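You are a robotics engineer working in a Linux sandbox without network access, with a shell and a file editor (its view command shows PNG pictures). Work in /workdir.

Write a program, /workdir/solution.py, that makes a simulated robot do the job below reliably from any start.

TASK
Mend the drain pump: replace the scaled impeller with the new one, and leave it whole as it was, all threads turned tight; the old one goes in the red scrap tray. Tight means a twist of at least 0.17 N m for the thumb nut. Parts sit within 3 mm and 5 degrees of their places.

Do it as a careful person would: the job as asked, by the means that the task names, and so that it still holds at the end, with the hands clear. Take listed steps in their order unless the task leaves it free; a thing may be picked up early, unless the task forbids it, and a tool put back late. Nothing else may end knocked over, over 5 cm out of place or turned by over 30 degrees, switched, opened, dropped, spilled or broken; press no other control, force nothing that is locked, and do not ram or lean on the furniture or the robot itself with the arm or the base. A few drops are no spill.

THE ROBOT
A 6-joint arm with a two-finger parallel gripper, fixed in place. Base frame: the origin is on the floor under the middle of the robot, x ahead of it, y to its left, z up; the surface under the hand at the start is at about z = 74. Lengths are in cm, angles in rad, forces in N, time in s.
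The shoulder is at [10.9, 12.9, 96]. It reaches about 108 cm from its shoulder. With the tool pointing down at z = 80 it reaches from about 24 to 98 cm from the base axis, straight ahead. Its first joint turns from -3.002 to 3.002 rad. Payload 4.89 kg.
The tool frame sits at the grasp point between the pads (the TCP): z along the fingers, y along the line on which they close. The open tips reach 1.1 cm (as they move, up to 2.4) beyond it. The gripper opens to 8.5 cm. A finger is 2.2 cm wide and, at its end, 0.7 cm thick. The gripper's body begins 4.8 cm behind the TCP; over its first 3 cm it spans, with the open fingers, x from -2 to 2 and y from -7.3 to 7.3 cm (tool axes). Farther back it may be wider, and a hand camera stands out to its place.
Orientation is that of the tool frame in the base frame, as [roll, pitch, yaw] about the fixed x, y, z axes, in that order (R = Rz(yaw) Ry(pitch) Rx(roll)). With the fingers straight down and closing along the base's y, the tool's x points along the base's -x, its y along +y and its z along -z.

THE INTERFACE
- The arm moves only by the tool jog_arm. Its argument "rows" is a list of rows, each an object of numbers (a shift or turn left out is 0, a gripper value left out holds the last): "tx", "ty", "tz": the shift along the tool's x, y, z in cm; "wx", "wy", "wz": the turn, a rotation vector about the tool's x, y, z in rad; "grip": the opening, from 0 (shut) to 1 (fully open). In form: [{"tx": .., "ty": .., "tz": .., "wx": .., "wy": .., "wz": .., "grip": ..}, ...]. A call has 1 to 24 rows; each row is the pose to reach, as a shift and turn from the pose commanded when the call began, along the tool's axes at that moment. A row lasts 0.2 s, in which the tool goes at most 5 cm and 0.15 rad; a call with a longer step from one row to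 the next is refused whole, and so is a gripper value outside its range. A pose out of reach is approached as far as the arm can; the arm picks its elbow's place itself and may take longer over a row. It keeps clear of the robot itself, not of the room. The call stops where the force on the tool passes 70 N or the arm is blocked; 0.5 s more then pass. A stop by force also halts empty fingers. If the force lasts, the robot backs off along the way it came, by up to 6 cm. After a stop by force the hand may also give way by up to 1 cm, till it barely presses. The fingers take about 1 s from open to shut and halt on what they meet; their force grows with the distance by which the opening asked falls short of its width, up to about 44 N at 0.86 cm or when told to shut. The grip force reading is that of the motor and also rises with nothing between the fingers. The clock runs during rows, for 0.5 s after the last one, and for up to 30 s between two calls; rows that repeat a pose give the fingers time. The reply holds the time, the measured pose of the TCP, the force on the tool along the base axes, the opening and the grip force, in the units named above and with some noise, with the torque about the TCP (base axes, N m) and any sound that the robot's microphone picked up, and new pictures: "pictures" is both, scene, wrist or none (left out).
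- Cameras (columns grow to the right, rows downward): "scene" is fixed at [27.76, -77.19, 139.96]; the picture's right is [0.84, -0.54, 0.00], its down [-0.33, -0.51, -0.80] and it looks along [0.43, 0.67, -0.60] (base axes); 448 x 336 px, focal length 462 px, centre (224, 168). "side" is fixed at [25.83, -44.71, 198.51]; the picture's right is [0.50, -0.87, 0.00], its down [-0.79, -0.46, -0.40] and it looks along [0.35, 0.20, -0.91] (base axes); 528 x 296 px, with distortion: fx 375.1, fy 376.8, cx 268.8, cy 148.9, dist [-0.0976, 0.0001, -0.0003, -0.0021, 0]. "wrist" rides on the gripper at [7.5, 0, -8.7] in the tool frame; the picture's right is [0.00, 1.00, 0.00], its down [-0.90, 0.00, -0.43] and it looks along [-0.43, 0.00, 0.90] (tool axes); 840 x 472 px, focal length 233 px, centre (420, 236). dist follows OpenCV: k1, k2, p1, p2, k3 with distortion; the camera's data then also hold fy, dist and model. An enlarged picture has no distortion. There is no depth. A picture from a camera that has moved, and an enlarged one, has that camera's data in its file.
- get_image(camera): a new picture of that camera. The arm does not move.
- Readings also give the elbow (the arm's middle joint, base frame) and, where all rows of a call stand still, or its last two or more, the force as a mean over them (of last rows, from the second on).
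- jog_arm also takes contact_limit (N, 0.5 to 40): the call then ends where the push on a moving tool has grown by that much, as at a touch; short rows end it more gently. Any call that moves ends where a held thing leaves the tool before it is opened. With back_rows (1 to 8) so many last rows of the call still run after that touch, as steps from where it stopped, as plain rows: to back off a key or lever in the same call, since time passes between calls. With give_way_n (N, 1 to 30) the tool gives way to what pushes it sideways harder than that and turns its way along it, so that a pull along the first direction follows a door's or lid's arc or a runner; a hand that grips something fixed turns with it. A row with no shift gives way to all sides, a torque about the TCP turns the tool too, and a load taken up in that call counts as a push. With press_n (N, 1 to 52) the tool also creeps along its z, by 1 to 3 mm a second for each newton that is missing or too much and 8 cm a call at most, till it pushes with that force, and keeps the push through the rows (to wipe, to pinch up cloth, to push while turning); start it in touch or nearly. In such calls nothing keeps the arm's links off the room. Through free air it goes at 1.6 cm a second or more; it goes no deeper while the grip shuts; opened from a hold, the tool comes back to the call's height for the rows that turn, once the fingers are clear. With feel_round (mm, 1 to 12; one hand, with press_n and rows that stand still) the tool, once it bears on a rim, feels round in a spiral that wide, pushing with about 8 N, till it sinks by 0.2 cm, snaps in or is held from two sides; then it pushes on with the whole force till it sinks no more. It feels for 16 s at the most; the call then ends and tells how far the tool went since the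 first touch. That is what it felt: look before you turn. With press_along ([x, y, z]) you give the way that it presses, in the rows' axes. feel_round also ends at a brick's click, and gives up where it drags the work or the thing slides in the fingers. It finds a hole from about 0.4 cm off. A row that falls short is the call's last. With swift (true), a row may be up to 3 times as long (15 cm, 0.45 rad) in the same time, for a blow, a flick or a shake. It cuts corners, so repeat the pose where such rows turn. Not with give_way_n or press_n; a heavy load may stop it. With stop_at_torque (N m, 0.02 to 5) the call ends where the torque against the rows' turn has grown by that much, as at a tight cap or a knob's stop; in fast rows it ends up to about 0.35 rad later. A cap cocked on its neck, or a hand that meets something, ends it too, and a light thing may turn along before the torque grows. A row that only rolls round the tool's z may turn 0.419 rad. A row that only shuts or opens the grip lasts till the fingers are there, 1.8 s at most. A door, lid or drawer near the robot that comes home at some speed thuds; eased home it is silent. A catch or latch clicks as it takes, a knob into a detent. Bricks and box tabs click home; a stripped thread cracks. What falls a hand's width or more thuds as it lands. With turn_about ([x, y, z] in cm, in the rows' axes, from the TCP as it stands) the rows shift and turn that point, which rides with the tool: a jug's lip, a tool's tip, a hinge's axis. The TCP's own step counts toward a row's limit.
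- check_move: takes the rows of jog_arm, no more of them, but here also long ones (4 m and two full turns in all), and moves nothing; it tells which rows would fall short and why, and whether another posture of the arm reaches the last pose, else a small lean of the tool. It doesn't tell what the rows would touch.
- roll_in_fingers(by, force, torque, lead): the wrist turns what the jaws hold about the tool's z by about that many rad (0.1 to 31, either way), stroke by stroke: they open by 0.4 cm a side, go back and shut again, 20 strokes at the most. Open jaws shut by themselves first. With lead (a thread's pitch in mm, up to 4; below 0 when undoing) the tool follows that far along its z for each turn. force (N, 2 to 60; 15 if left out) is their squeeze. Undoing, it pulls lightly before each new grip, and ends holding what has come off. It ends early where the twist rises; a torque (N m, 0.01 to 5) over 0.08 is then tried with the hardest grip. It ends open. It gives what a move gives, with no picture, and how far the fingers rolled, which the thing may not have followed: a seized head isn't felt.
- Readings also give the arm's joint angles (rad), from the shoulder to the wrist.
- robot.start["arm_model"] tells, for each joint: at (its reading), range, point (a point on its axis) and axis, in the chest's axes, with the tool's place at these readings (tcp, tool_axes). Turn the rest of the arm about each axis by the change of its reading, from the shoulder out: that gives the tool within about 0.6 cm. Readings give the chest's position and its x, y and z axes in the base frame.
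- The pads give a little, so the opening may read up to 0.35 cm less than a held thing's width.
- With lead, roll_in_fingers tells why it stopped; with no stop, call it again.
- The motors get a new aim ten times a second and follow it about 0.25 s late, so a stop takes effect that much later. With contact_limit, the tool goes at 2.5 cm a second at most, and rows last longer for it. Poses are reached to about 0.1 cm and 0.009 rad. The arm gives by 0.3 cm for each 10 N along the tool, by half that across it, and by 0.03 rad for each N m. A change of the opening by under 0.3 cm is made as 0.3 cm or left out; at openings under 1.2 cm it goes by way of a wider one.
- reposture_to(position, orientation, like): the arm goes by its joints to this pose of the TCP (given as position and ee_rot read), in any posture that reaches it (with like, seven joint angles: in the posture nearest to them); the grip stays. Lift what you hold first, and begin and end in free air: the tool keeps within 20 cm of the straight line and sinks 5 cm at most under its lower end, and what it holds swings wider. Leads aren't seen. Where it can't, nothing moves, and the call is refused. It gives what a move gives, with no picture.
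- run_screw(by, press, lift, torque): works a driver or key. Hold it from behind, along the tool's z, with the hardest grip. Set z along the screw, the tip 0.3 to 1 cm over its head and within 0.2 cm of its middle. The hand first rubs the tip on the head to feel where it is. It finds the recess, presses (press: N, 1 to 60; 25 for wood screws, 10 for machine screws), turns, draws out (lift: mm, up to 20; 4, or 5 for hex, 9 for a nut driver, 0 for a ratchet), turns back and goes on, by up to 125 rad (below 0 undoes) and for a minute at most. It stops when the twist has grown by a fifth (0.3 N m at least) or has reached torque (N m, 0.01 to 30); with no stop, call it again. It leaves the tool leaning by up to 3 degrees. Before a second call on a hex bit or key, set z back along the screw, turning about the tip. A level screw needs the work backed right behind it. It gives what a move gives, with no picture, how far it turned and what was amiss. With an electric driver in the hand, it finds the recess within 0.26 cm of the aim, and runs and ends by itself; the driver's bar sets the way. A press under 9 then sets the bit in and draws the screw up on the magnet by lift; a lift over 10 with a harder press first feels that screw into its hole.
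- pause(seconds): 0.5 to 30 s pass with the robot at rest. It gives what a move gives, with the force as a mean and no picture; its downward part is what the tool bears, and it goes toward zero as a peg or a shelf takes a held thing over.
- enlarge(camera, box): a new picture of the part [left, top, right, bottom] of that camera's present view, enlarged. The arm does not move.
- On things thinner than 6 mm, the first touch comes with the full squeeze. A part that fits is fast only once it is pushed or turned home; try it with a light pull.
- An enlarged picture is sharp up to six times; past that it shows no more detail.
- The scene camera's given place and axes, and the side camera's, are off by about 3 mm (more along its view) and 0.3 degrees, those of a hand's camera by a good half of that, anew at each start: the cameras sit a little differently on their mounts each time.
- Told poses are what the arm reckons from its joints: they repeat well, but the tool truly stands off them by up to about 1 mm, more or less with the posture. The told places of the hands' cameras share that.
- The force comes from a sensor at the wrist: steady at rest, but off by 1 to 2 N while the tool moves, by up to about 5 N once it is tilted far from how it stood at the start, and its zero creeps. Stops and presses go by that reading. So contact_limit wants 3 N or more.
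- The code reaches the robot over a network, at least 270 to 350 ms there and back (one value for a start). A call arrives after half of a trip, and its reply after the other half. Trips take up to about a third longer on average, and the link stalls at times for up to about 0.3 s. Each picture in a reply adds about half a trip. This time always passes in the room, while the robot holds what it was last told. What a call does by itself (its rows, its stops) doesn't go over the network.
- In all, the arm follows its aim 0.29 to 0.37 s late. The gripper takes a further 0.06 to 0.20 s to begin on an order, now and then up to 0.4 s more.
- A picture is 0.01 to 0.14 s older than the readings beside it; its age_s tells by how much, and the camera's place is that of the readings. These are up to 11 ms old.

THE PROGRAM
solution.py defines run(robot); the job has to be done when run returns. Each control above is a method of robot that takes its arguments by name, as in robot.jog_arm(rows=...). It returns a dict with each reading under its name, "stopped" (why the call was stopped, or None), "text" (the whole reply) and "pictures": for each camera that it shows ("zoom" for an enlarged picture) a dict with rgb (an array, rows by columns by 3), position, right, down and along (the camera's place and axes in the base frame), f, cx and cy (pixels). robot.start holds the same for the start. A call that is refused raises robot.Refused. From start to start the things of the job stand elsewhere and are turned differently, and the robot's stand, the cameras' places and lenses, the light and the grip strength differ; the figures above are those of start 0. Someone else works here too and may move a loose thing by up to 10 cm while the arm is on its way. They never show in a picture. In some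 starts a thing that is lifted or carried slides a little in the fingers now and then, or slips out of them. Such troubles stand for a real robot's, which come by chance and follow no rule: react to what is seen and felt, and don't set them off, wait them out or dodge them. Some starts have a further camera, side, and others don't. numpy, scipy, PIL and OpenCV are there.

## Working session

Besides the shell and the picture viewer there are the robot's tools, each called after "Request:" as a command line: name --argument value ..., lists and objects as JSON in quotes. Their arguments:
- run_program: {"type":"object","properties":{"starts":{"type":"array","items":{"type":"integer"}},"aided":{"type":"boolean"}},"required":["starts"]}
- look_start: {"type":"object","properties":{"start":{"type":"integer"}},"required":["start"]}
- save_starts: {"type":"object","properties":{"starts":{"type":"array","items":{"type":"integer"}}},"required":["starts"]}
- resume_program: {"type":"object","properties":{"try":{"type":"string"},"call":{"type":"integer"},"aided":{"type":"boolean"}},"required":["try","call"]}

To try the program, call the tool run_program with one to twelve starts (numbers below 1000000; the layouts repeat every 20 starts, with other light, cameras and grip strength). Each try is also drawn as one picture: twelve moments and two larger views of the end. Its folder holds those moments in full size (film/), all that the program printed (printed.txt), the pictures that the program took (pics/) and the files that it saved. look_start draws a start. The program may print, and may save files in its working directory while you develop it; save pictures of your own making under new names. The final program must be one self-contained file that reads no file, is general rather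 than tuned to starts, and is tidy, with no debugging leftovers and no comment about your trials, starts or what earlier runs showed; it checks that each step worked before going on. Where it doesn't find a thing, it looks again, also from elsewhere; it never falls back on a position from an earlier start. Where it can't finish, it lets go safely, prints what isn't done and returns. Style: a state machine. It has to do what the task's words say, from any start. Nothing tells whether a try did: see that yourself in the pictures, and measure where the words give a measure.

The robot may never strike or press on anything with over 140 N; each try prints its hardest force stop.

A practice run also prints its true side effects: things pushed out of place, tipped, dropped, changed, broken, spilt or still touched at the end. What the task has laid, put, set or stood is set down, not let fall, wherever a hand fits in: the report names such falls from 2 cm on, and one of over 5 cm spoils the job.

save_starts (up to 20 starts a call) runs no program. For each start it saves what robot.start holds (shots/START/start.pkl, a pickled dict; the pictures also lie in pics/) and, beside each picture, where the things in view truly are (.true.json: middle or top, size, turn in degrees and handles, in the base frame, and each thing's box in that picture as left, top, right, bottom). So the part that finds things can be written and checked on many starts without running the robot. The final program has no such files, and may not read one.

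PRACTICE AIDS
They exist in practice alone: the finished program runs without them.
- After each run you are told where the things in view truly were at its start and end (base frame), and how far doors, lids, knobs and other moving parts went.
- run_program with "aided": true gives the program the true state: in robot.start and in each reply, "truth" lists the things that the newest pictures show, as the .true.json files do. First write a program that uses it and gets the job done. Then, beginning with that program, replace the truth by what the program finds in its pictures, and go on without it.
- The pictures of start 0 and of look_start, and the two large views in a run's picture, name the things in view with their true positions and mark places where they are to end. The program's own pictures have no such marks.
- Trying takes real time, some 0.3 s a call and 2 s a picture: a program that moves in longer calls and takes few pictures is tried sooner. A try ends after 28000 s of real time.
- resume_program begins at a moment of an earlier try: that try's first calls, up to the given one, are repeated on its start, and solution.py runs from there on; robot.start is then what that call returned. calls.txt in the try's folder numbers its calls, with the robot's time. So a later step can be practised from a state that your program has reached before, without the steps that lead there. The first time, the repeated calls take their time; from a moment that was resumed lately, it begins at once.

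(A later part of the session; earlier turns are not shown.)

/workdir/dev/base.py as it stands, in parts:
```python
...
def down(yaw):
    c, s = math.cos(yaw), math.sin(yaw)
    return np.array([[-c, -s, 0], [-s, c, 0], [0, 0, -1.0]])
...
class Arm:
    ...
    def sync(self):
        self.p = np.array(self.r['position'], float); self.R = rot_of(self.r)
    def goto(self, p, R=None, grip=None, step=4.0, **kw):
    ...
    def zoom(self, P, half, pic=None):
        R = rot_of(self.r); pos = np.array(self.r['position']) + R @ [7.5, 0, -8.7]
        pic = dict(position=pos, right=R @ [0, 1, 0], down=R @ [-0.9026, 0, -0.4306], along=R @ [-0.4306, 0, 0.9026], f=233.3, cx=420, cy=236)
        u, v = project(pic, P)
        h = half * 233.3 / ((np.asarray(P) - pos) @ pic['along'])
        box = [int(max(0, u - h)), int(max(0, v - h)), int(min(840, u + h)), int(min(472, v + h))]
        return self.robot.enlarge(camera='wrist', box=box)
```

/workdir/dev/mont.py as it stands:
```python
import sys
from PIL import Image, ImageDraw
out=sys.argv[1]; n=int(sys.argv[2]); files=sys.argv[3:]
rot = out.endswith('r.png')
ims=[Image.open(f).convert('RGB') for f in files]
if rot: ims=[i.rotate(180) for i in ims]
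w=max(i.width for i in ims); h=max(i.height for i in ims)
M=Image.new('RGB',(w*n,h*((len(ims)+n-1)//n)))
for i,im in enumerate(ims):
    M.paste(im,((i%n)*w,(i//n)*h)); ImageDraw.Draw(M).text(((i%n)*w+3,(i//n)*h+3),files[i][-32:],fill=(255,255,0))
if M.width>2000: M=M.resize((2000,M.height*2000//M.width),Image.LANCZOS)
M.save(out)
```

View /tmp/a.png

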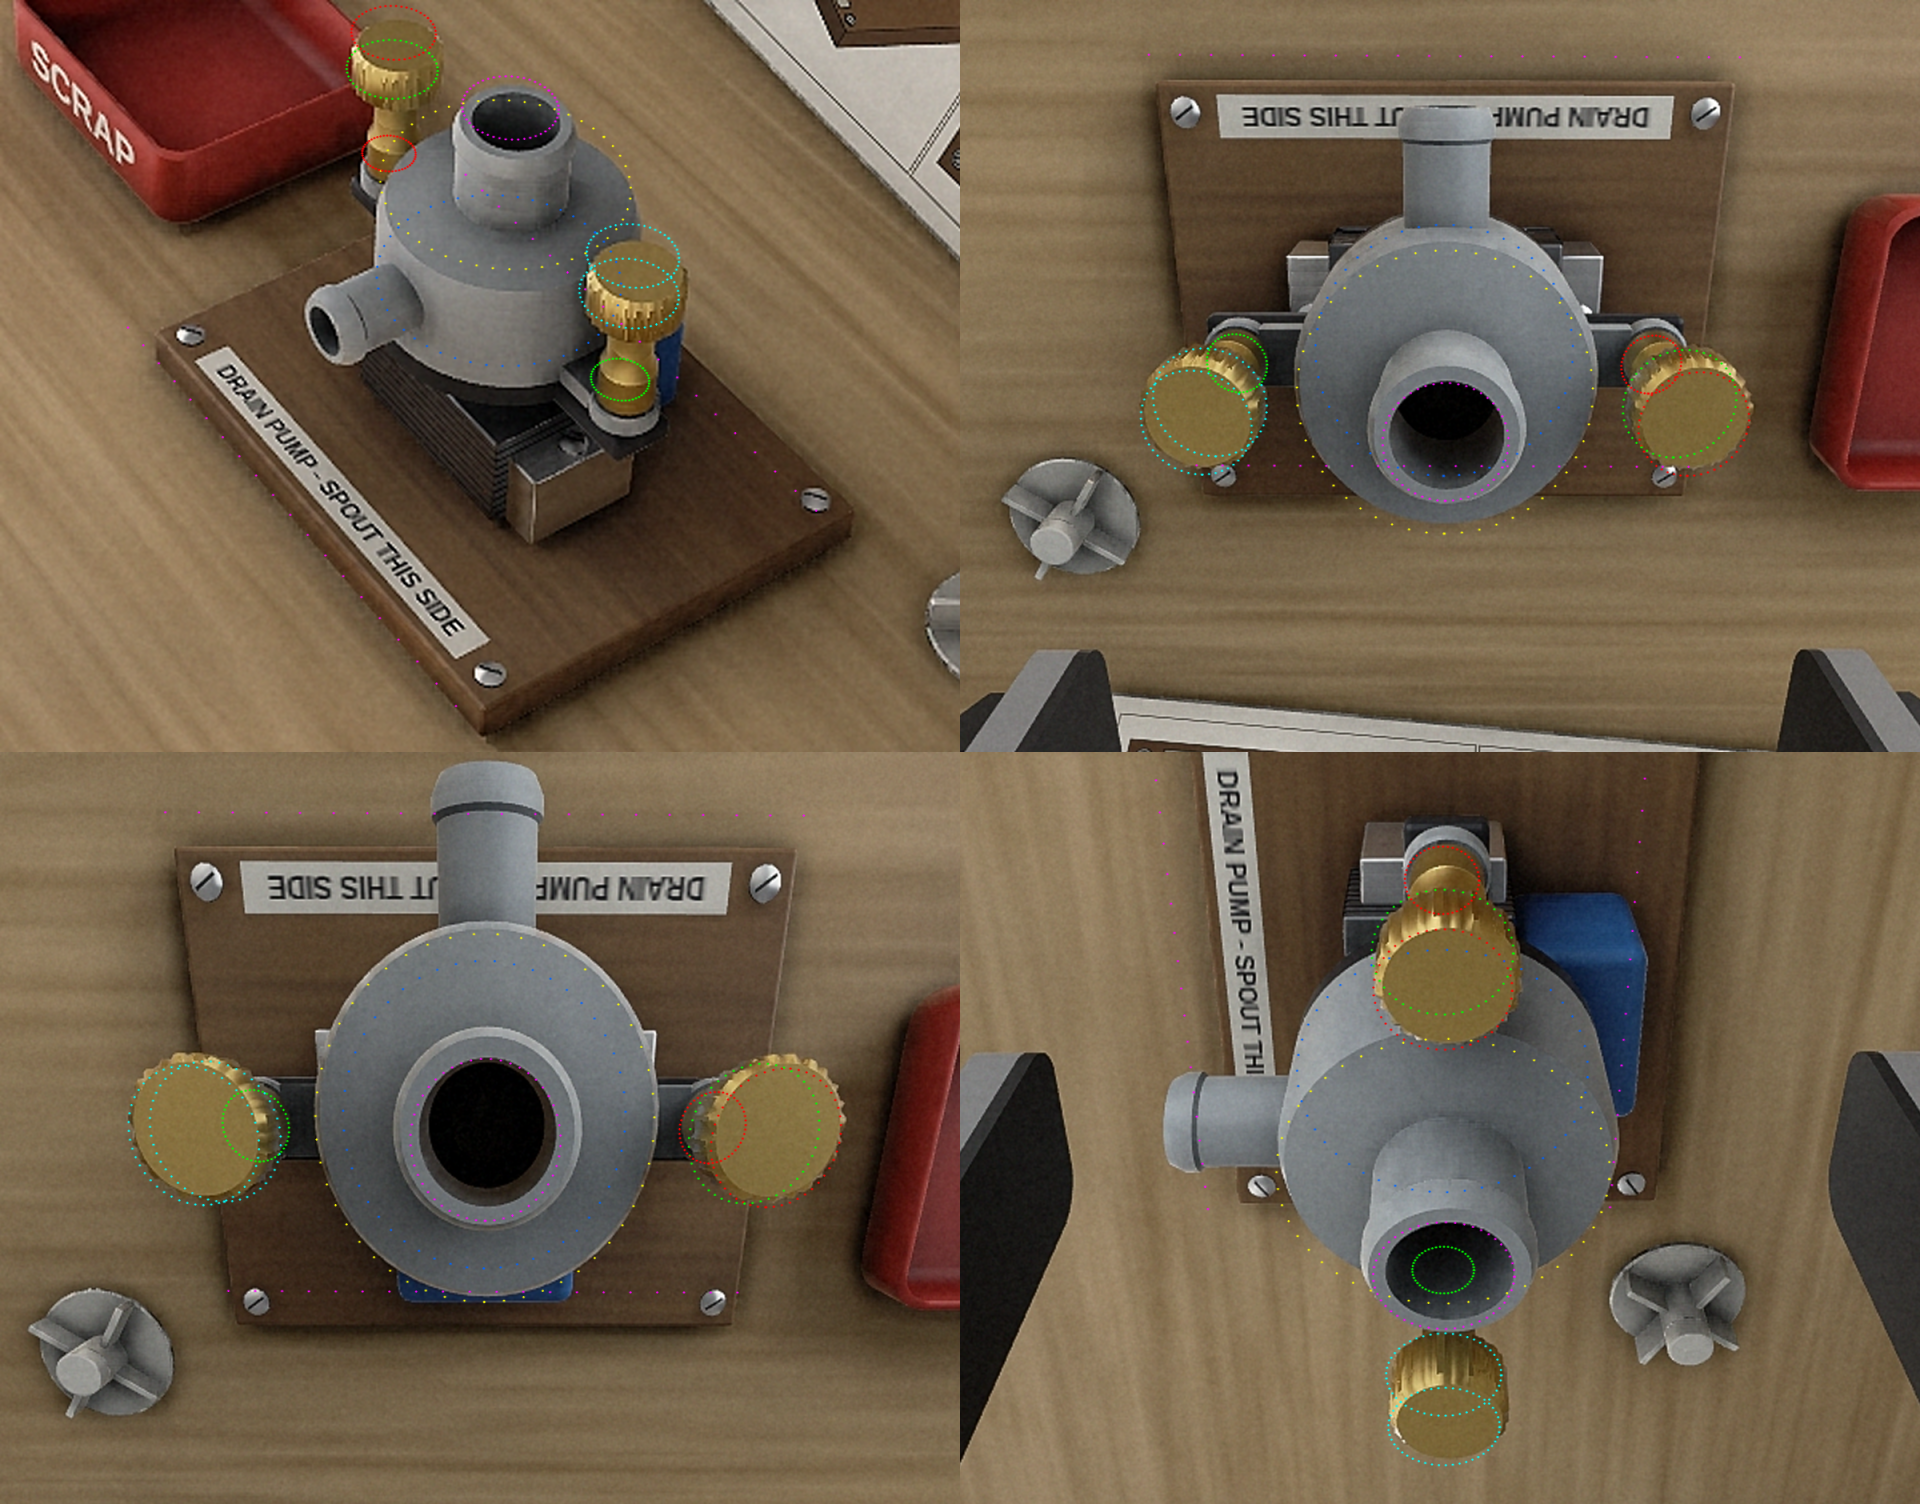

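```bash
cd /workdir; cat >> dev/base.py <<'EOF'
    def grip(self, g, n=1):
        self.r = self.robot.jog_arm(rows=[{'grip': g}] * n); return self.r

def show(tag, r):
    skip = ('joint angles', 'elbow', 'chest', 'position', 'ee_rot', 'contact_force', 'ft_torque', 'opening', 'grip_force', 'clock')
    extra = [l for l in r['text'].split('\n') if not l.startswith(skip)]
    print(f"[{tag}] t={r['clock']} p={r['position']} rot={r['ee_rot']} F={r['contact_force']} T={r['ft_torque']} o={r['opening']} g={r['grip_force']} q6={r['joint angles'][-1]} | " + ' | '.join(extra))
def truth(r, name):
    return [t for t in r.get('truth', []) if t['name'] == name]
EOF
cat dev/base.py > solution.py; cat >> solution.py <<'EOF'

def run(robot):
    a = Arm(robot)
    print(robot.start['truth'])
    N = np.array([67.3, -23.8, 85.0])
    show('over', a.goto(N + [0, 0, 6], down(0), grip=0.42))
    show('down', a.goto(N + [0, 0, 1.2], contact_limit=6, pictures='both'))
    a.zoom(N, 4)
    r = robot.roll_in_fingers(by=-3.0, force=40, lead=-1.0); a.r = r; show('roll', r); print(r['text']); print(list(r))
    a.sync(); a.zoom(N, 4)
    r = robot.roll_in_fingers(by=-31.0, force=20, lead=-1.0); a.r = r; show('roll', r); print(r['text'])
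    a.sync(); a.zoom(N, 4)
    robot.enlarge(camera='scene', box=[205, 165, 320, 275])
EOF
```

```text
(no output)
```

Request:
run_program --starts '[0]' --aided true

```text
start 0: the program ran to its end; ended at 98 s after 8 calls; force stops 0; side effects: none; picture: runs/003_start0/film.png
truly, at the start (base frame, cm): new impeller middle [74.8, -41.8, 75.2], turned 56.0 degrees; pump housing middle [66.1, -29.0, 83.0], turned -90.0 degrees; thumb nut middle [67.3, -23.8, 82.8], turned -90.0 degrees; thumb nut middle [67.3, -34.2, 82.8], turned -90.0 degrees; scrap tray top [68.3, -12.0, 74.4], turned -90.0 degrees; red scrap tray middle [68.3, -12.0, 75.5], turned -90.0 degrees; drain pump leaflet middle [93.9, -22.0, 87.3], turned -96.0 degrees
truly, at the end (base frame, cm): new impeller middle [74.8, -41.8, 75.2], turned 56.0 degrees; pump housing middle [66.1, -29.0, 83.0], turned -90.0 degrees; thumb nut middle [67.3, -23.8, 83.0], turned 152.0 degrees; thumb nut middle [67.3, -34.2, 82.8], turned -90.0 degrees; scaled impeller middle [67.3, -29.0, 81.5], turned -90.0 degrees; scrap tray top [68.3, -12.0, 74.4], turned -90.0 degrees; red scrap tray middle [68.3, -12.0, 75.5], turned -90.0 degrees; drain pump leaflet middle [93.9, -22.0, 87.3], turned -96.0 degrees; rubber diaphragm middle [65.9, -59.2, 75.1], turned 90.0 degrees; rubber diaphragm middle [70.5, -59.2, 75.1], turned 90.0 degrees; rubber diaphragm middle [61.3, -59.2, 75.1], turned 90.0 degrees; flow limiter middle [75.8, -59.2, 75.6], turned 90.0 degrees; brass hose union middle [81.0, -59.2, 77.2], turned 90.0 degrees; grey seal tray middle [70.8, -62.2, 74.7], turned -90.0 degrees
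0, 86.1]}, {'name': 'thumb nut', 'centre': [67.3, -23.8, 82.8], 'size': [2.5, 2.5, 4.4], 'yaw': -90.0, 'tilt': 0, 'foot_top_z': [80.6, 85.0]}, {'name': 'thumb nut', 'centre': [67.3, -34.2, 82.8], 'size': [2.5, 2.5, 4.4], 'yaw': -90.0, 'tilt': 0, 'foot_top_z': [80.6, 85.0]}, {'name': 'scrap tray', 'top': [68.3, -12.0, 74.4], 'size': [9.4, 7.9], 'yaw': -90.0}, {'name': 'red scrap tray', 'centre': [68.3, -12.0, 75.5], 'size': [10.0, 8.5, 3.0], 'yaw': -90.0, 'tilt': 0, 'foot_top_z': [74.0, 77.0]}, {'name': 'drain pump leaflet', 'centre': [93.9, -22.0, 87.3], 'size': [42.0, 19.3, 26.5], 'yaw': -96.0, 'tilt': 0, 'foot_top_z': [74.0, 100.5]}]
[over] t=2.0 p=[67.3, -23.9, 91.03] rot=[3.14, 0.0, -3.141] F=[0.3, 0.7, 0.1] T=[-0.11, 0.04, 0.01] o=3.57 g=0.0 q6=-0.578 | joints allow a turn about the tool's z of: [3.491, -2.443]
[down] t=5.0 p=[67.28, -23.8, 86.24] rot=[-3.142, 0.0, -3.141] F=[0.4, 0.0, 0.7] T=[-0.02, 0.05, 0.01] o=3.57 g=0.1 q6=-0.576 | joints allow a turn about the tool's z of: [3.491, -2.443]
[roll] t=29.9 p=[67.28, -23.82, 86.29] rot=[3.141, 0.002, -2.236] F=[-0.1, 0.1, 0.6] T=[-0.04, -0.01, 0.0] o=3.77 g=0.0 q6=-1.484 | mean force: [0.07, 0.09, 0.51] | fingers rolled: -3.002 | strokes: 3
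clock: 29.9
position: [67.28, -23.82, 86.29]
ee_rot: [3.141, 0.002, -2.236]
contact_force: [-0.1, 0.1, 0.6]
mean force: [0.07, 0.09, 0.51]
ft_torque: [-0.04, -0.01, 0.0]
opening: 3.77
grip_force: 0.0
joint angles: [-0.576, 0.541, 0.0, 1.625, 2.166, 1.569, -1.484]
elbow: [24.71, -11.3, 132.39]
chest position: [0.01, 0.01, 96.01]
chest axes: [[1.0, 0.0, 0.0], [0.0, 1.0, 0.0], [0.0, 0.0, 1.0]]
fingers rolled: -3.002
strokes: 3
['stopped', 'text', 'clock', 'position', 'ee_rot', 'contact_force', 'mean force', 'ft_torque', 'opening', 'grip_force', 'joint angles', 'elbow', 'chest position', 'chest axes', 'fingers rolled', 'strokes', 'truth', 'pictures']
[roll] t=97.0 p=[67.35, -23.82, 86.52] rot=[3.13, 0.007, -1.016] F=[0.1, -0.3, -0.1] T=[0.02, 0.02, 0.0] o=3.77 g=0.0 q6=-2.698 | mean force: [0.33, -0.09, -0.13] | fingers rolled: -13.788 | strokes: 5
clock: 97.0
position: [67.35, -23.82, 86.52]
ee_rot: [3.13, 0.007, -1.016]
contact_force: [0.1, -0.3, -0.1]
mean force: [0.33, -0.09, -0.13]
ft_torque: [0.02, 0.02, 0.0]
opening: 3.77
grip_force: 0.0
joint angles: [-0.572, 0.545, 0.0, 1.607, 2.14, 1.58, -2.698]
elbow: [24.91, -11.3, 132.39]
chest position: [0.01, 0.01, 96.01]
chest axes: [[1.0, 0.0, 0.0], [0.0, 1.0, 0.0], [0.0, 0.0, 1.0]]
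fingers rolled: -13.788
strokes: 5
```

```bash
cd /workdir/runs/003_start0; ls pics | grep png; python3 /workdir/dev/mont.py /tmp/b.png 2 $(ls pics/*.png | tail -6)
```

```text
000_scene.png
000_side.png
000_wrist.png
002_scene.png
002_wrist.png
003_zoom.png
006_zoom.png
009_zoom.png
010_zoom.png
```

View /tmp/b.png

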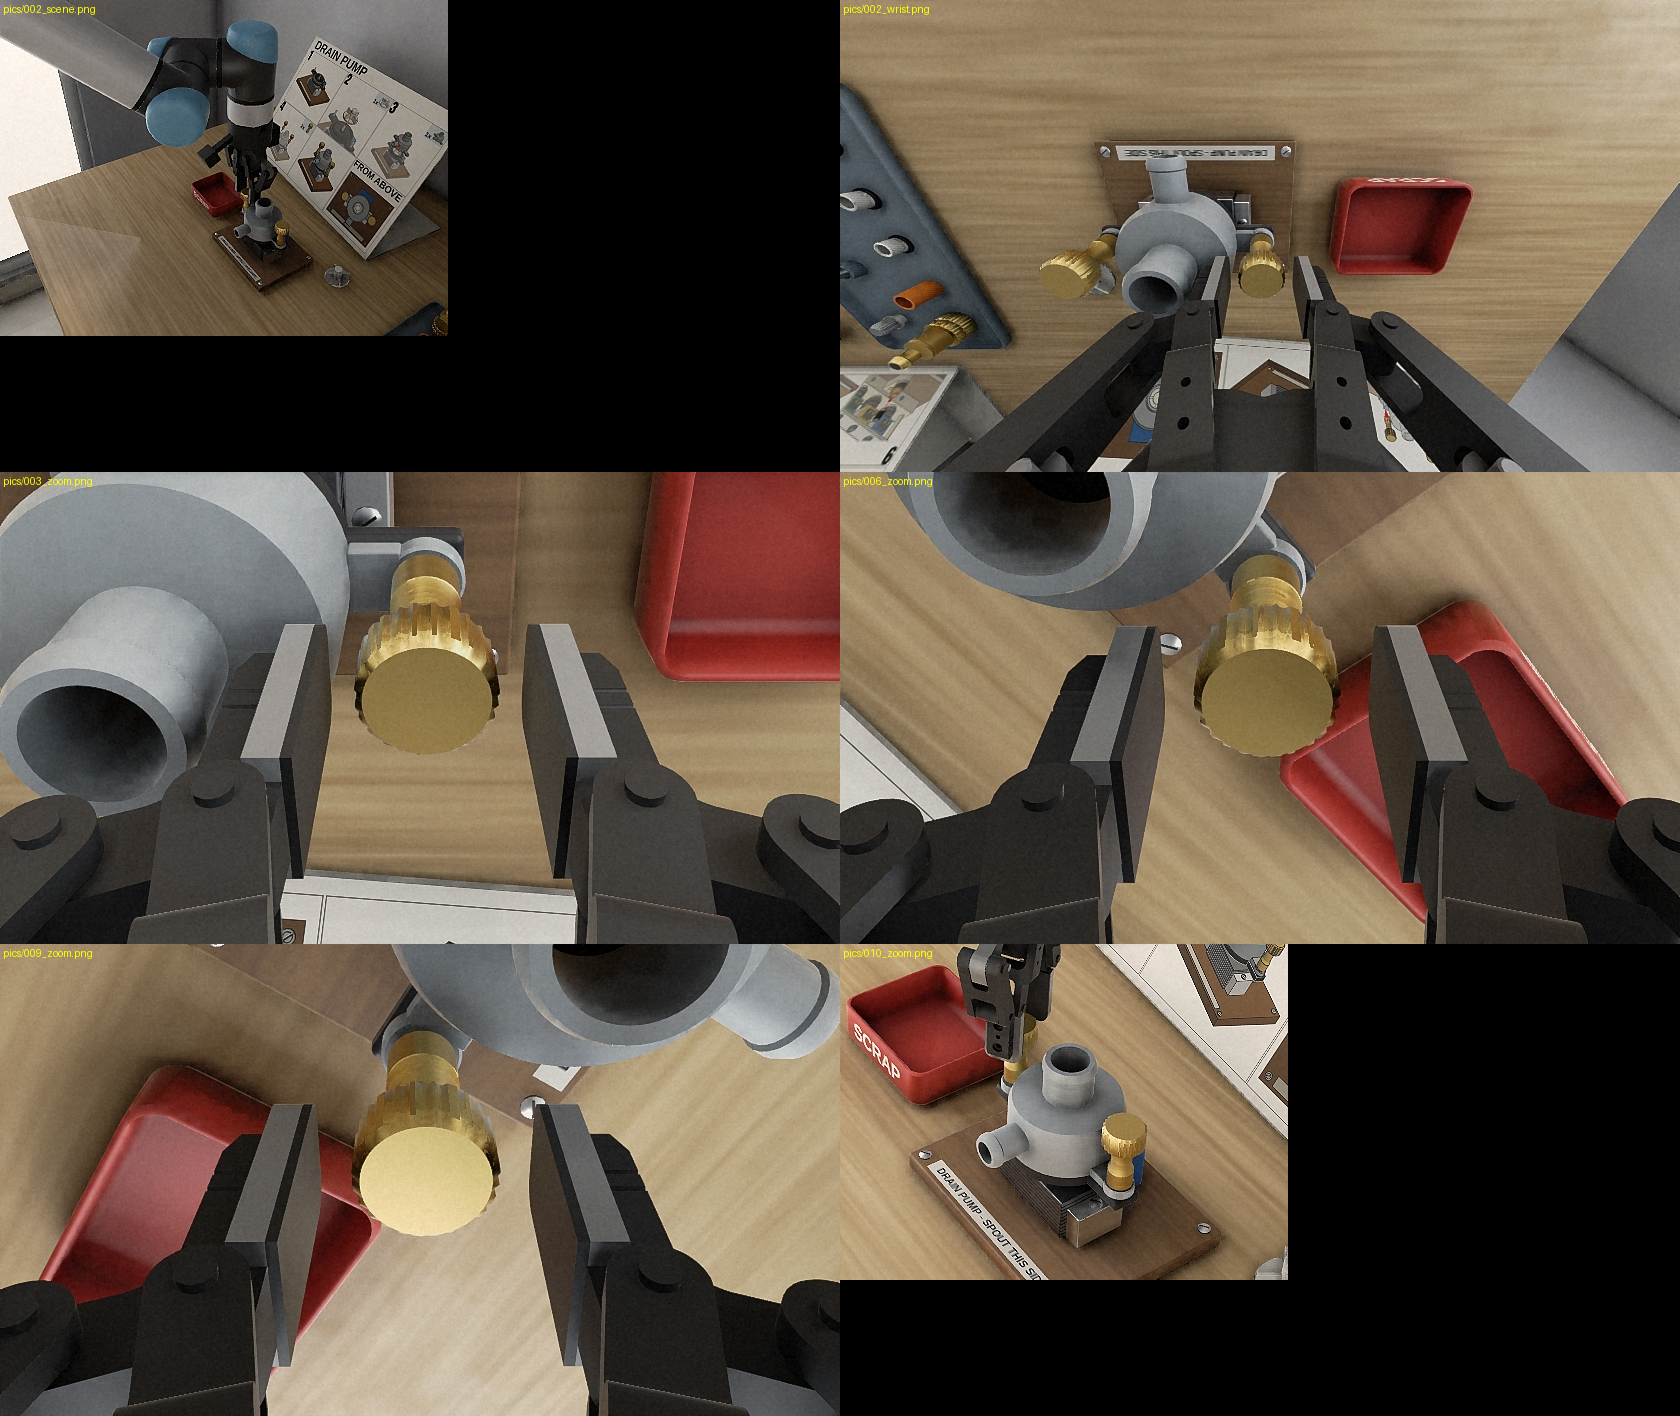

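```bash
cd /workdir; cat dev/base.py > solution.py; cat >> solution.py <<'EOF'

def run(robot):
    a = Arm(robot)
    N = np.array([67.3, -23.8, 85.0])
    a.goto([67.3, -23.8, a.p[2]], down(0))
    for i in range(6):
        r = robot.roll_in_fingers(by=-31.0, force=20, lead=-1.0); a.r = r; show('roll', r); print(r['stopped'])
        a.sync(); r = a.zoom(N, 4); print(truth(r, 'thumb nut'))
        if a.r['opening'] < 3: break
    show('up', a.goto(a.p + [0, 0, 4]))
    a.goto(a.p, down(0))
    r = a.zoom(N, 5); print(truth(r, 'thumb nut'))
    robot.enlarge(camera='scene', box=[205, 165, 320, 275])
EOF
```

```text
(no output)
```

Request:
resume_program --try "runs/003_start0" --call 6 --aided true

```text
start 0: the program ran to its end; ended at 228 s after 9 calls; force stops 0; side effects: pump nut is still touched; picture: runs/004_start0/film.png
truly, at the start (base frame, cm): new impeller middle [74.8, -41.8, 75.2], turned 56.0 degrees; pump housing middle [66.1, -29.0, 83.0], turned -90.0 degrees; thumb nut middle [67.3, -23.8, 82.8], turned -90.0 degrees; thumb nut middle [67.3, -34.2, 82.8], turned -90.0 degrees; scrap tray top [68.3, -12.0, 74.4], turned -90.0 degrees; red scrap tray middle [68.3, -12.0, 75.5], turned -90.0 degrees; drain pump leaflet middle [93.9, -22.0, 87.3], turned -96.0 degrees
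truly, at the end (base frame, cm): new impeller middle [74.8, -41.8, 75.2], turned 56.0 degrees; pump housing middle [66.1, -29.0, 83.0], turned -90.0 degrees; thumb nut middle [67.3, -23.8, 87.8], turned -28.0 degrees; thumb nut middle [67.3, -34.2, 82.8], turned -90.0 degrees; scrap tray top [68.3, -12.0, 74.4], turned -90.0 degrees; red scrap tray middle [68.3, -12.0, 75.5], turned -90.0 degrees; drain pump leaflet middle [93.9, -22.0, 87.3], turned -96.0 degrees; rubber diaphragm middle [65.9, -59.2, 75.1], turned 90.0 degrees; rubber diaphragm middle [70.5, -59.2, 75.1], turned 90.0 degrees; rubber diaphragm middle [61.3, -59.2, 75.1], turned 90.0 degrees; flow limiter middle [75.8, -59.2, 75.6], turned 90.0 degrees; brass hose union middle [81.0, -59.2, 77.2], turned 90.0 degrees; grey seal tray middle [70.8, -62.2, 74.7], turned -90.0 degrees; steel plunger middle [68.3, -65.8, 76.1], turned 90.0 degrees; steel plunger middle [63.3, -65.8, 76.1], turned 90.0 degrees
[roll] t=171.7 p=[67.29, -23.8, 86.67] rot=[-3.14, 0.007, -1.051] F=[0.2, -0.2, -0.1] T=[0.02, 0.04, 0.0] o=3.77 g=0.1 q6=-2.667 | mean force: [-0.33, 0.02, 0.3] | fingers rolled: -14.661 | strokes: 6
None
[{'name': 'thumb nut', 'centre': [67.3, -23.8, 83.2], 'size': [2.5, 2.5, 4.4], 'yaw': -88.0, 'tilt': 0, 'foot_top_z': [81.0, 85.4]}, {'name': 'thumb nut', 'centre': [67.3, -34.2, 82.8], 'size': [2.5, 2.5, 4.4], 'yaw': -90.0, 'tilt': 0, 'foot_top_z': [80.6, 85.0]}]
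[roll] t=220.5 p=[67.29, -23.8, 87.35] rot=[3.136, 0.012, -1.052] F=[-0.1, 0.5, -0.5] T=[-0.09, 0.0, 0.0] o=2.48 g=43.6 q6=-2.665 | fingers rolled: -9.425 | strokes: 4 | stopped: it has come off its thread and is still held
it has come off its thread and is still held
[{'name': 'thumb nut', 'centre': [67.3, -23.8, 83.8], 'size': [2.5, 2.5, 4.4], 'yaw': 92.0, 'tilt': 1, 'foot_top_z': [81.6, 86.1]}, {'name': 'thumb nut', 'centre': [67.3, -34.2, 82.8], 'size': [2.5, 2.5, 4.4], 'yaw': -90.0, 'tilt': 0, 'foot_top_z': [80.6, 85.0]}]
[up] t=222.4 p=[67.26, -23.8, 91.4] rot=[3.136, 0.012, -1.052] F=[-0.1, 0.5, -0.5] T=[-0.1, -0.02, 0.01] o=2.48 g=44.0 q6=-2.665 | joints allow a turn about the tool's z of: [5.585, -0.349]
[{'name': 'thumb nut', 'centre': [67.3, -23.8, 87.8], 'size': [2.5, 2.5, 4.4], 'yaw': -28.0, 'tilt': 0, 'foot_top_z': [85.6, 90.0]}, {'name': 'thumb nut', 'centre': [67.3, -34.2, 82.8], 'size': [2.5, 2.5, 4.4], 'yaw': -90.0, 'tilt': 0, 'foot_top_z': [80.6, 85.0]}]
```

```bash
cd /workdir; ls runs; cat runs/004*/printed.txt
```

```text
002_start0
003_start0
004_start0
[roll] t=171.7 p=[67.29, -23.8, 86.67] rot=[-3.14, 0.007, -1.051] F=[0.2, -0.2, -0.1] T=[0.02, 0.04, 0.0] o=3.77 g=0.1 q6=-2.667 | mean force: [-0.33, 0.02, 0.3] | fingers rolled: -14.661 | strokes: 6
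None
[{'name': 'thumb nut', 'centre': [67.3, -23.8, 83.2], 'size': [2.5, 2.5, 4.4], 'yaw': -88.0, 'tilt': 0, 'foot_top_z': [81.0, 85.4]}, {'name': 'thumb nut', 'centre': [67.3, -34.2, 82.8], 'size': [2.5, 2.5, 4.4], 'yaw': -90.0, 'tilt': 0, 'foot_top_z': [80.6, 85.0]}]
[roll] t=220.5 p=[67.29, -23.8, 87.35] rot=[3.136, 0.012, -1.052] F=[-0.1, 0.5, -0.5] T=[-0.09, 0.0, 0.0] o=2.48 g=43.6 q6=-2.665 | fingers rolled: -9.425 | strokes: 4 | stopped: it has come off its thread and is still held
it has come off its thread and is still held
[{'name': 'thumb nut', 'centre': [67.3, -23.8, 83.8], 'size': [2.5, 2.5, 4.4], 'yaw': 92.0, 'tilt': 1, 'foot_top_z': [81.6, 86.1]}, {'name': 'thumb nut', 'centre': [67.3, -34.2, 82.8], 'size': [2.5, 2.5, 4.4], 'yaw': -90.0, 'tilt': 0, 'foot_top_z': [80.6, 85.0]}]
[up] t=222.4 p=[67.26, -23.8, 91.4] rot=[3.136, 0.012, -1.052] F=[-0.1, 0.5, -0.5] T=[-0.1, -0.02, 0.01] o=2.48 g=44.0 q6=-2.665 | joints allow a turn about the tool's z of: [5.585, -0.349]
[{'name': 'thumb nut', 'centre': [67.3, -23.8, 87.8], 'size': [2.5, 2.5, 4.4], 'yaw': -28.0, 'tilt': 0, 'foot_top_z': [85.6, 90.0]}, {'name': 'thumb nut', 'centre': [67.3, -34.2, 82.8], 'size': [2.5, 2.5, 4.4], 'yaw': -90.0, 'tilt': 0, 'foot_top_z': [80.6, 85.0]}]
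```

```bash
cd /workdir/runs/004_start0; cat calls.txt; ls pics | grep png; python3 /workdir/dev/mont.py /tmp/b.png 2 $(ls pics/*.png | tail -4)
```

```text
1 2.0 s jog_arm
2 5.0 s jog_arm
3 5.8 s enlarge
4 29.9 s roll_in_fingers
5 30.3 s enlarge
6 97.0 s roll_in_fingers
7 101.2 s jog_arm
8 171.7 s roll_in_fingers
9 172.1 s enlarge
10 220.5 s roll_in_fingers
11 220.8 s enlarge
12 222.4 s jog_arm
13 226.4 s jog_arm
14 226.8 s enlarge
15 227.2 s enlarge
014_zoom.png
017_zoom.png
020_zoom.png
021_zoom.png
```

View /tmp/b.png

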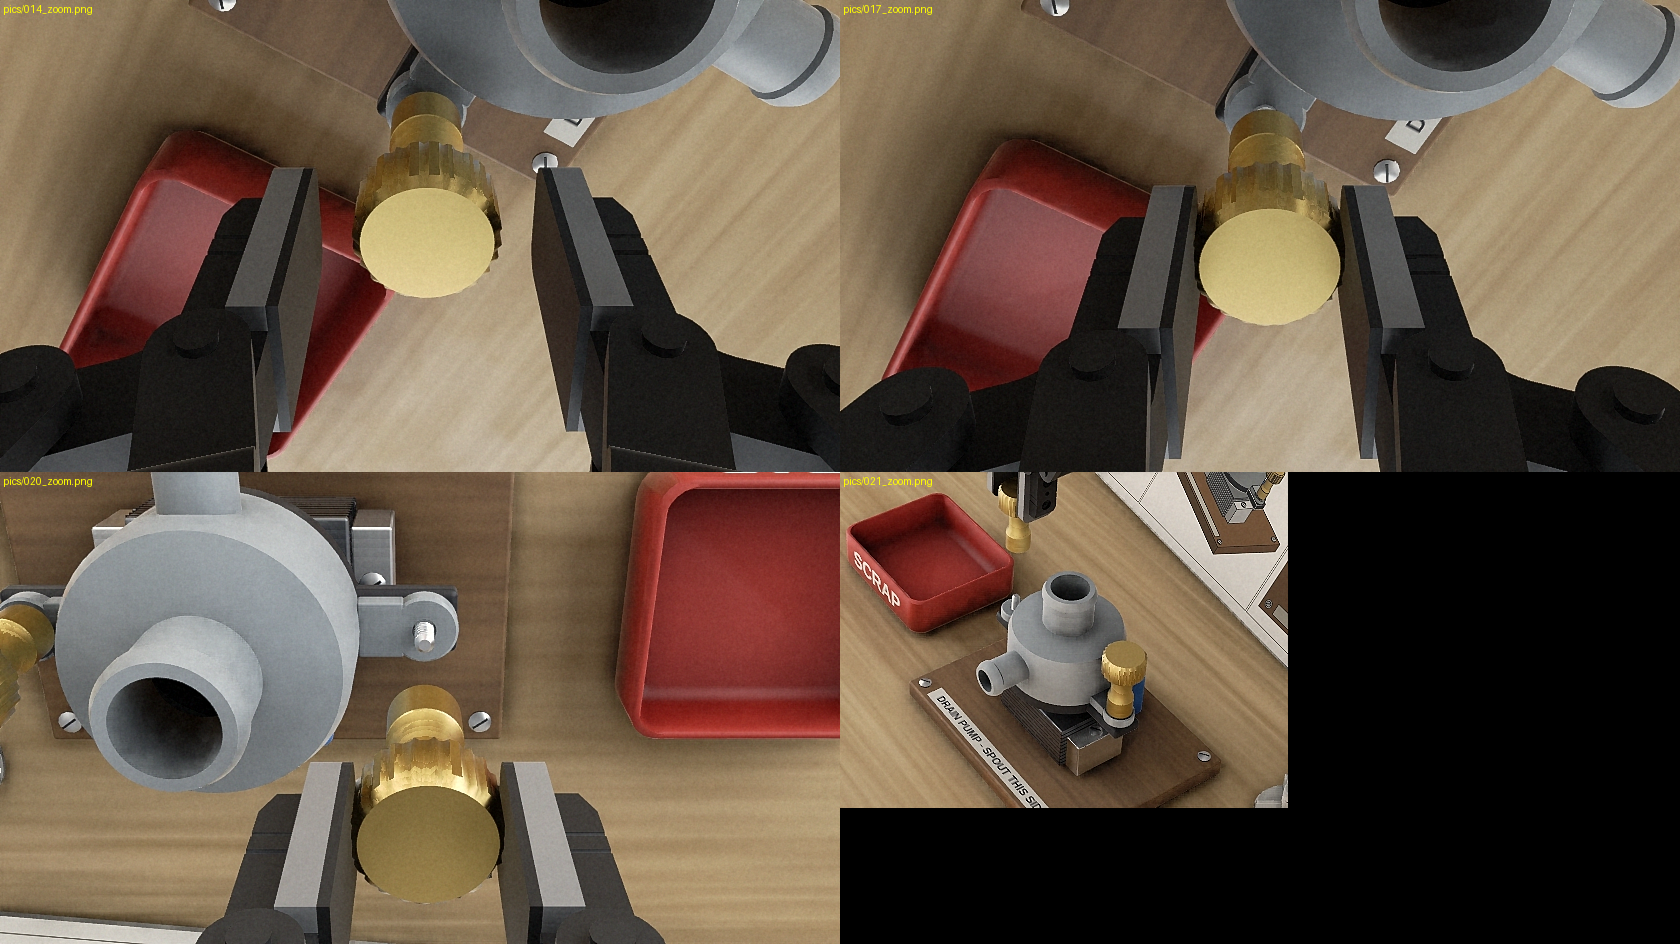

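```bash
cd /workdir; cat >> dev/base.py <<'EOF'
def roll(a, ang, tz=0.0, grip=None, pre=None, post=None, step=0.41, hold=0, **kw):
    n = max(1, math.ceil(abs(ang) / step))
    rows = []
    if pre is not None: rows.append({'grip': pre})
    rows += [{'wz': ang * i / n} for i in range(1, n + 1)]
    if tz: rows.append({'wz': ang, 'tz': tz})
    rows += [dict(rows[-1]) for _ in range(hold)]
    if post is not None: rows.append({'wz': ang, 'tz': tz, 'grip': post})
    a.r = a.robot.jog_arm(rows=rows, **kw)
    a.p = a.p + a.R @ [0, 0, tz]; a.R = a.R @ Rot.from_rotvec([0, 0, ang]).as_matrix()
    if a.r['stopped']: a.sync()
    return a.r
def tr(r, name): return [(t['centre'], t['yaw'], t['tilt']) for t in truth(r, name)]
EOF
cat dev/base.py > solution.py; cat >> solution.py <<'EOF'

def run(robot):
    a = Arm(robot)
    a.goto([52, -20, 91.4], down(0))
    a.goto([52, -20, 80.6], down(0))
    show('set', a.goto([52, -20, 79.4], contact_limit=3, step=0.1))
    show('pause', robot.pause(seconds=0.5))
    show('open', a.grip(0.45))
    a.goto([52, -20, 91], down(0))
    r = a.zoom([52, -20, 77], 5); print(tr(r, 'thumb nut'))
    N = np.array([67.3, -34.2, 85.0])
    show('over', a.goto(N + [0, 0, 6], down(0), grip=0.42))
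    show('down', a.goto(N + [0, 0, 1.1], contact_limit=6))
    q6 = a.r['joint angles'][-1]
    show('wind', roll(a, 2.6 - q6))
    for i in range(10):
        show('undo', roll(a, -5.2, tz=-0.25, pre=0.0, hold=2))
        f = a.r['contact_force'][2]
        if f > -1.5:
            break
        a.goto(a.p - [0, 0, 0.25 - 0.066])
        show('back', roll(a, 5.2, pre=0.40))
    r = a.zoom(N, 5); print(tr(r, 'thumb nut'))
    show('up', a.goto(a.p + [0, 0, 4], contact_limit=6))
    a.goto(a.p, down(0))
    a.goto([52, -38, 91.4], down(0))
    a.goto([52, -38, 80.6], down(0))
    show('set', a.goto([52, -38, 79.0], contact_limit=3, step=0.1))
    show('open', a.grip(0.45))
    a.goto([52, -38, 93], down(0), grip=0.55)
    r = a.zoom([52, -38, 77], 5); print(tr(r, 'thumb nut'))
    H = np.array([67.3, -29, 86.1])
    a.goto(H + [0, 0, 6]); a.zoom(H - [0, 0, 4], 7)
    show('down', a.goto(H + [0, 0, -0.1], contact_limit=6))
    show('shut', a.grip(0))
    for i in range(6):
        show('lift', a.goto(a.p + [0, 0, 0.3]))
    show('lift', a.goto(a.p + [0, 0, 4])); r = a.zoom(H, 7); print(tr(r, 'pump housing'))
    robot.enlarge(camera='scene', box=[205, 165, 320, 275])
EOF
```

```text
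(no output)
```

Request:
resume_program --try "runs/004_start0" --call 13 --aided true

```text
start 0: the program ran to its end; ended at 287 s after 33 calls; force stops 0; side effects: none; picture: runs/005_start0/film.png
truly, at the start (base frame, cm): new impeller middle [74.8, -41.8, 75.2], turned 56.0 degrees; pump housing middle [66.1, -29.0, 83.0], turned -90.0 degrees; thumb nut middle [67.3, -23.8, 82.8], turned -90.0 degrees; thumb nut middle [67.3, -34.2, 82.8], turned -90.0 degrees; scrap tray top [68.3, -12.0, 74.4], turned -90.0 degrees; red scrap tray middle [68.3, -12.0, 75.5], turned -90.0 degrees; drain pump leaflet middle [93.9, -22.0, 87.3], turned -96.0 degrees
truly, at the end (base frame, cm): new impeller middle [74.8, -41.8, 75.2], turned 56.0 degrees; pump housing middle [66.1, -29.0, 83.0], turned -90.0 degrees; thumb nut middle [51.9, -20.0, 76.2], turned -28.0 degrees; thumb nut middle [67.3, -34.2, 82.8], turned 139.0 degrees; scaled impeller middle [67.3, -29.0, 81.5], turned -90.0 degrees; scrap tray top [68.3, -12.0, 74.4], turned -90.0 degrees; red scrap tray middle [68.3, -12.0, 75.5], turned -90.0 degrees; drain pump leaflet middle [93.9, -22.0, 87.3], turned -96.0 degrees; rubber diaphragm middle [65.9, -59.2, 75.1], turned 90.0 degrees; rubber diaphragm middle [70.5, -59.2, 75.1], turned 90.0 degrees; rubber diaphragm middle [61.3, -59.2, 75.1], turned 90.0 degrees; flow limiter middle [75.8, -59.2, 75.6], turned 90.0 degrees; brass hose union middle [81.0, -59.2, 77.2], turned 90.0 degrees; grey seal tray middle [70.8, -62.2, 74.7], turned -90.0 degrees; steel plunger middle [68.3, -65.8, 76.1], turned 90.0 degrees; steel plunger middle [63.3, -65.8, 76.1], turned 90.0 degrees
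 now the measured one
[set] t=264.5 p=[51.98, -38.02, 79.01] rot=[3.142, 0.003, 3.141] F=[0.1, 1.2, 1.1] T=[-0.19, 0.01, 0.02] o=0.0 g=35.5 q6=-0.92 | joints allow a turn about the tool's z of: [3.84, -2.094]
[open] t=266.3 p=[51.98, -38.02, 79.01] rot=[3.142, 0.003, 3.141] F=[0.1, 1.1, 0.8] T=[-0.17, 0.03, 0.02] o=3.81 g=0.0 q6=-0.92 | mean force: [0.01, 1.01, 1.12] | joints allow a turn about the tool's z of: [3.84, -2.094]
[([51.9, -20.0, 76.2], -28.0, 0), ([67.3, -34.2, 82.8], 139.0, 0)]
[down] t=274.7 p=[67.31, -29.04, 85.97] rot=[-3.141, 0.003, -3.141] F=[0.1, 0.8, 1.0] T=[-0.13, 0.02, 0.01] o=4.69 g=0.1 q6=-0.642 | joints allow a turn about the tool's z of: [3.665, -2.269]
[shut] t=276.5 p=[67.31, -29.05, 85.99] rot=[-3.141, 0.003, -3.141] F=[0.2, 0.1, 1.3] T=[-0.05, 0.03, 0.01] o=3.09 g=43.8 q6=-0.642 | mean force: [0.0, 0.48, 1.33] | joints allow a turn about the tool's z of: [3.665, -2.269]
[lift] t=277.7 p=[67.31, -29.03, 86.05] rot=[3.134, 0.002, 3.141] F=[-0.4, -0.1, -5.0] T=[0.2, -0.03, 0.0] o=3.09 g=44.0 q6=-0.644 | joints allow a turn about the tool's z of: [3.665, -2.269]
[lift] t=279.0 p=[67.29, -29.07, 86.14] rot=[3.129, 0.002, 3.141] F=[-0.7, -1.8, -11.7] T=[0.3, -0.08, 0.01] o=3.09 g=44.0 q6=-0.646 | joints allow a turn about the tool's z of: [3.665, -2.269]
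[lift] t=280.1 p=[67.31, -29.11, 86.22] rot=[3.124, 0.002, -3.141] F=[-0.5, -2.4, -16.8] T=[0.43, -0.11, 0.03] o=3.09 g=44.2 q6=-0.648 | joints allow a turn about the tool's z of: [3.665, -2.269]
[lift] t=281.3 p=[67.32, -29.12, 86.25] rot=[3.124, 0.002, -3.141] F=[-0.3, -5.5, -23.9] T=[0.45, -0.11, 0.02] o=3.13 g=43.7 q6=-0.648 | joints allow a turn about the tool's z of: [3.665, -2.269]
[lift] t=282.6 p=[67.31, -29.13, 86.26] rot=[3.124, 0.0, -3.141] F=[-0.1, -5.2, -28.1] T=[0.35, -0.15, 0.02] o=3.13 g=44.2 q6=-0.648 | joints allow a turn about the tool's z of: [3.665, -2.269]
[lift] t=283.8 p=[67.28, -29.14, 86.55] rot=[3.126, -0.002, -3.141] F=[0.6, -6.1, -29.4] T=[0.35, -0.09, 0.0] o=3.13 g=44.1 q6=-0.648 | joints allow a turn about the tool's z of: [3.665, -2.269]
stopped stopped in row 2: the held thing left the tool; the commanded pose is now the measured one
[lift] t=285.4 p=[67.3, -29.05, 91.89] rot=[-3.142, 0.004, -3.141] F=[-0.7, -0.3, 1.4] T=[0.03, -0.09, 0.01] o=0.0 g=35.6 q6=-0.642 | joints allow a turn about the tool's z of: [3.665, -2.269] | stopped in row 2: the held thing left the tool; the commanded pose is now the measured one
[([66.1, -29.0, 83.0], -90.0, 0)]
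```

```bash
cd /workdir; ls runs; cat runs/005*/printed.txt | sed 's/joints allow.*//'
```

```text
002_start0
003_start0
004_start0
005_start0
stopped stopped in row 12: the force on the tool changed by as much as was asked; the commanded pose now lies on the row's line, as far along as the tool got
[set] t=233.3 p=[52.0, -19.95, 79.72] rot=[-3.138, 0.0, -3.14] F=[0.5, 0.0, 1.1] T=[-0.01, 0.09, 0.02] o=2.48 g=43.5 q6=-0.681 | 
[pause] t=234.7 p=[52.0, -19.95, 79.72] rot=[-3.138, 0.0, -3.14] F=[0.3, -0.1, 1.1] T=[0.02, 0.07, 0.01] o=2.48 g=44.1 q6=-0.681 | mean force: [0.22, 0.0, 1.11]
[open] t=236.3 p=[52.0, -19.95, 79.72] rot=[-3.138, 0.0, 3.134] F=[0.0, 0.2, 0.8] T=[-0.05, 0.01, 0.01] o=3.88 g=0.0 q6=-0.672 | mean force: [0.18, 0.24, 1.15] | 
[([51.9, -20.0, 76.2], -28.0, 0), ([67.3, -34.2, 82.8], -90.0, 0)]
[over] t=240.7 p=[67.31, -34.33, 90.98] rot=[-3.14, -0.002, 3.134] F=[-0.4, 0.6, 0.1] T=[-0.11, -0.04, 0.0] o=3.57 g=0.1 q6=-0.695 | 
[down] t=243.7 p=[67.23, -34.27, 86.05] rot=[-3.138, 0.0, 3.134] F=[-0.2, 0.6, 0.9] T=[-0.11, -0.02, 0.02] o=3.57 g=0.0 q6=-0.695 | 
[wind] t=246.5 p=[67.22, -34.27, 86.05] rot=[3.14, 0.0, -0.157] F=[-0.1, 0.4, 0.9] T=[-0.06, 0.0, 0.01] o=3.57 g=0.1 q6=2.597 | 
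[undo] t=251.5 p=[67.28, -34.19, 86.15] rot=[-3.141, 0.007, -1.241] F=[2.5, 4.1, -1.3] T=[0.0, -0.01, -0.01] o=2.48 g=44.2 q6=-2.602 | mean force: [2.43, 4.45, -1.3] | 
[([51.9, -20.0, 76.2], -28.0, 0), ([67.3, -34.2, 82.9], -152.0, 0)]
stopped stopped in row 1: the force on the tool changed by as much as was asked; the commanded pose now lies on the row's line, as far along as the tool got
[up] t=253.3 p=[67.28, -34.19, 86.15] rot=[3.14, 0.009, -1.241] F=[1.1, 2.6, 0.8] T=[0.08, 0.02, 0.0] o=2.48 g=43.5 q6=-2.602 | 
stopped stopped in row 3: the held thing left the tool; the commanded pose is now the measured one
[set] t=264.5 p=[51.98, -38.02, 79.01] rot=[3.142, 0.003, 3.141] F=[0.1, 1.2, 1.1] T=[-0.19, 0.01, 0.02] o=0.0 g=35.5 q6=-0.92 | 
[open] t=266.3 p=[51.98, -38.02, 79.01] rot=[3.142, 0.003, 3.141] F=[0.1, 1.1, 0.8] T=[-0.17, 0.03, 0.02] o=3.81 g=0.0 q6=-0.92 | mean force: [0.01, 1.01, 1.12] | 
[([51.9, -20.0, 76.2], -28.0, 0), ([67.3, -34.2, 82.8], 139.0, 0)]
[down] t=274.7 p=[67.31, -29.04, 85.97] rot=[-3.141, 0.003, -3.141] F=[0.1, 0.8, 1.0] T=[-0.13, 0.02, 0.01] o=4.69 g=0.1 q6=-0.642 | 
[shut] t=276.5 p=[67.31, -29.05, 85.99] rot=[-3.141, 0.003, -3.141] F=[0.2, 0.1, 1.3] T=[-0.05, 0.03, 0.01] o=3.09 g=43.8 q6=-0.642 | mean force: [0.0, 0.48, 1.33] | 
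[lift] t=277.7 p=[67.31, -29.03, 86.05] rot=[3.134, 0.002, 3.141] F=[-0.4, -0.1, -5.0] T=[0.2, -0.03, 0.0] o=3.09 g=44.0 q6=-0.644 | 
[lift] t=279.0 p=[67.29, -29.07, 86.14] rot=[3.129, 0.002, 3.141] F=[-0.7, -1.8, -11.7] T=[0.3, -0.08, 0.01] o=3.09 g=44.0 q6=-0.646 | 
[lift] t=280.1 p=[67.31, -29.11, 86.22] rot=[3.124, 0.002, -3.141] F=[-0.5, -2.4, -16.8] T=[0.43, -0.11, 0.03] o=3.09 g=44.2 q6=-0.648 | 
[lift] t=281.3 p=[67.32, -29.12, 86.25] rot=[3.124, 0.002, -3.141] F=[-0.3, -5.5, -23.9] T=[0.45, -0.11, 0.02] o=3.13 g=43.7 q6=-0.648 | 
[lift] t=282.6 p=[67.31, -29.13, 86.26] rot=[3.124, 0.0, -3.141] F=[-0.1, -5.2, -28.1] T=[0.35, -0.15, 0.02] o=3.13 g=44.2 q6=-0.648 | 
[lift] t=283.8 p=[67.28, -29.14, 86.55] rot=[3.126, -0.002, -3.141] F=[0.6, -6.1, -29.4] T=[0.35, -0.09, 0.0] o=3.13 g=44.1 q6=-0.648 | 
stopped stopped in row 2: the held thing left the tool; the commanded pose is now the measured one
[lift] t=285.4 p=[67.3, -29.05, 91.89] rot=[-3.142, 0.004, -3.141] F=[-0.7, -0.3, 1.4] T=[0.03, -0.09, 0.01] o=0.0 g=35.6 q6=-0.642 | 
[([66.1, -29.0, 83.0], -90.0, 0)]
```

```bash
cd /workdir; sed -i "s/'clock')/'clock', 'joints allow')/" dev/base.py; cat >> dev/base.py <<'EOF'
def settle(a, p, R, n=3, tol=0.025):
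    for i in range(n):
        a.sync()
        e = np.linalg.norm(a.p - p); w = np.linalg.norm(Rot.from_matrix(a.R.T @ R).as_rotvec())
        print('   settle', np.round(a.p - p, 2), np.round(Rot.from_matrix(R.T @ a.R).as_rotvec(), 3))
        if e < tol and w < 0.003: break
        a.goto(p, R)
    a.sync()
EOF
cat dev/base.py > solution.py; cat >> solution.py <<'EOF'

def run(robot):
    a = Arm(robot)
    a.goto([52, -20, 91.4], down(0))
    a.goto([52, -20, 80.6], down(0))
    show('set', a.goto([52, -20, 79.4], contact_limit=3, step=0.1))
    show('open', a.grip(0.45))
    a.goto([52, -20, 91], down(0))
    N = np.array([67.3, -34.2, 85.0])
    show('over', a.goto(N + [0, 0, 6], down(0), grip=0.42))
    show('down', a.goto(N + [0, 0, 1.1], contact_limit=6))
    settle(a, N + [0, 0, 1.1], down(0), 5)
    q6 = a.r['joint angles'][-1]
    show('wind', roll(a, 2.6 - q6))
    for i in range(10):
        show('shut', a.grip(0))
        show('undo', roll(a, -5.2, hold=2))
        z = a.p.copy()
        show('pull', a.goto(z + [0, 0, 0.5], step=0.25))
        if a.r['position'][2] - z[2] > 0.38 and a.r['contact_force'][2] > -2:
            break
        a.goto(z + [0, 0, 0.066])
        show('back', roll(a, 5.2, pre=0.40))
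    r = a.zoom(N, 5); print(tr(r, 'thumb nut'))
    show('up', a.goto(a.p + [0, 0, 4], contact_limit=6))
    if a.r['stopped']: return
    a.goto(a.p, down(0))
    a.goto([52, -38, 91.4], down(0))
    a.goto([52, -38, 80.6], down(0))
    show('set', a.goto([52, -38, 79.0], contact_limit=3, step=0.1))
    show('open', a.grip(0.45))
    a.goto([52, -38, 93], down(0), grip=0.55)
    r = a.zoom([52, -38, 77], 5); print(tr(r, 'thumb nut'))
    H = np.array([67.3, -29, 86.1])
    a.goto(H + [0, 0, 6]); a.zoom(H - [0, 0, 4], 7)
    show('down', a.goto(H + [0, 0, -0.1], contact_limit=6))
    settle(a, H + [0, 0, -0.1], down(0), 5)
    show('shut', a.grip(0))
    for i in range(6):
        show('lift', a.goto(a.p + [0, 0, 0.3]))
    show('lift', a.goto(a.p + [0, 0, 4])); r = a.zoom(H, 7); print(tr(r, 'pump housing'))
    robot.enlarge(camera='scene', box=[205, 165, 320, 275])
EOF
```

```text
(no output)
```

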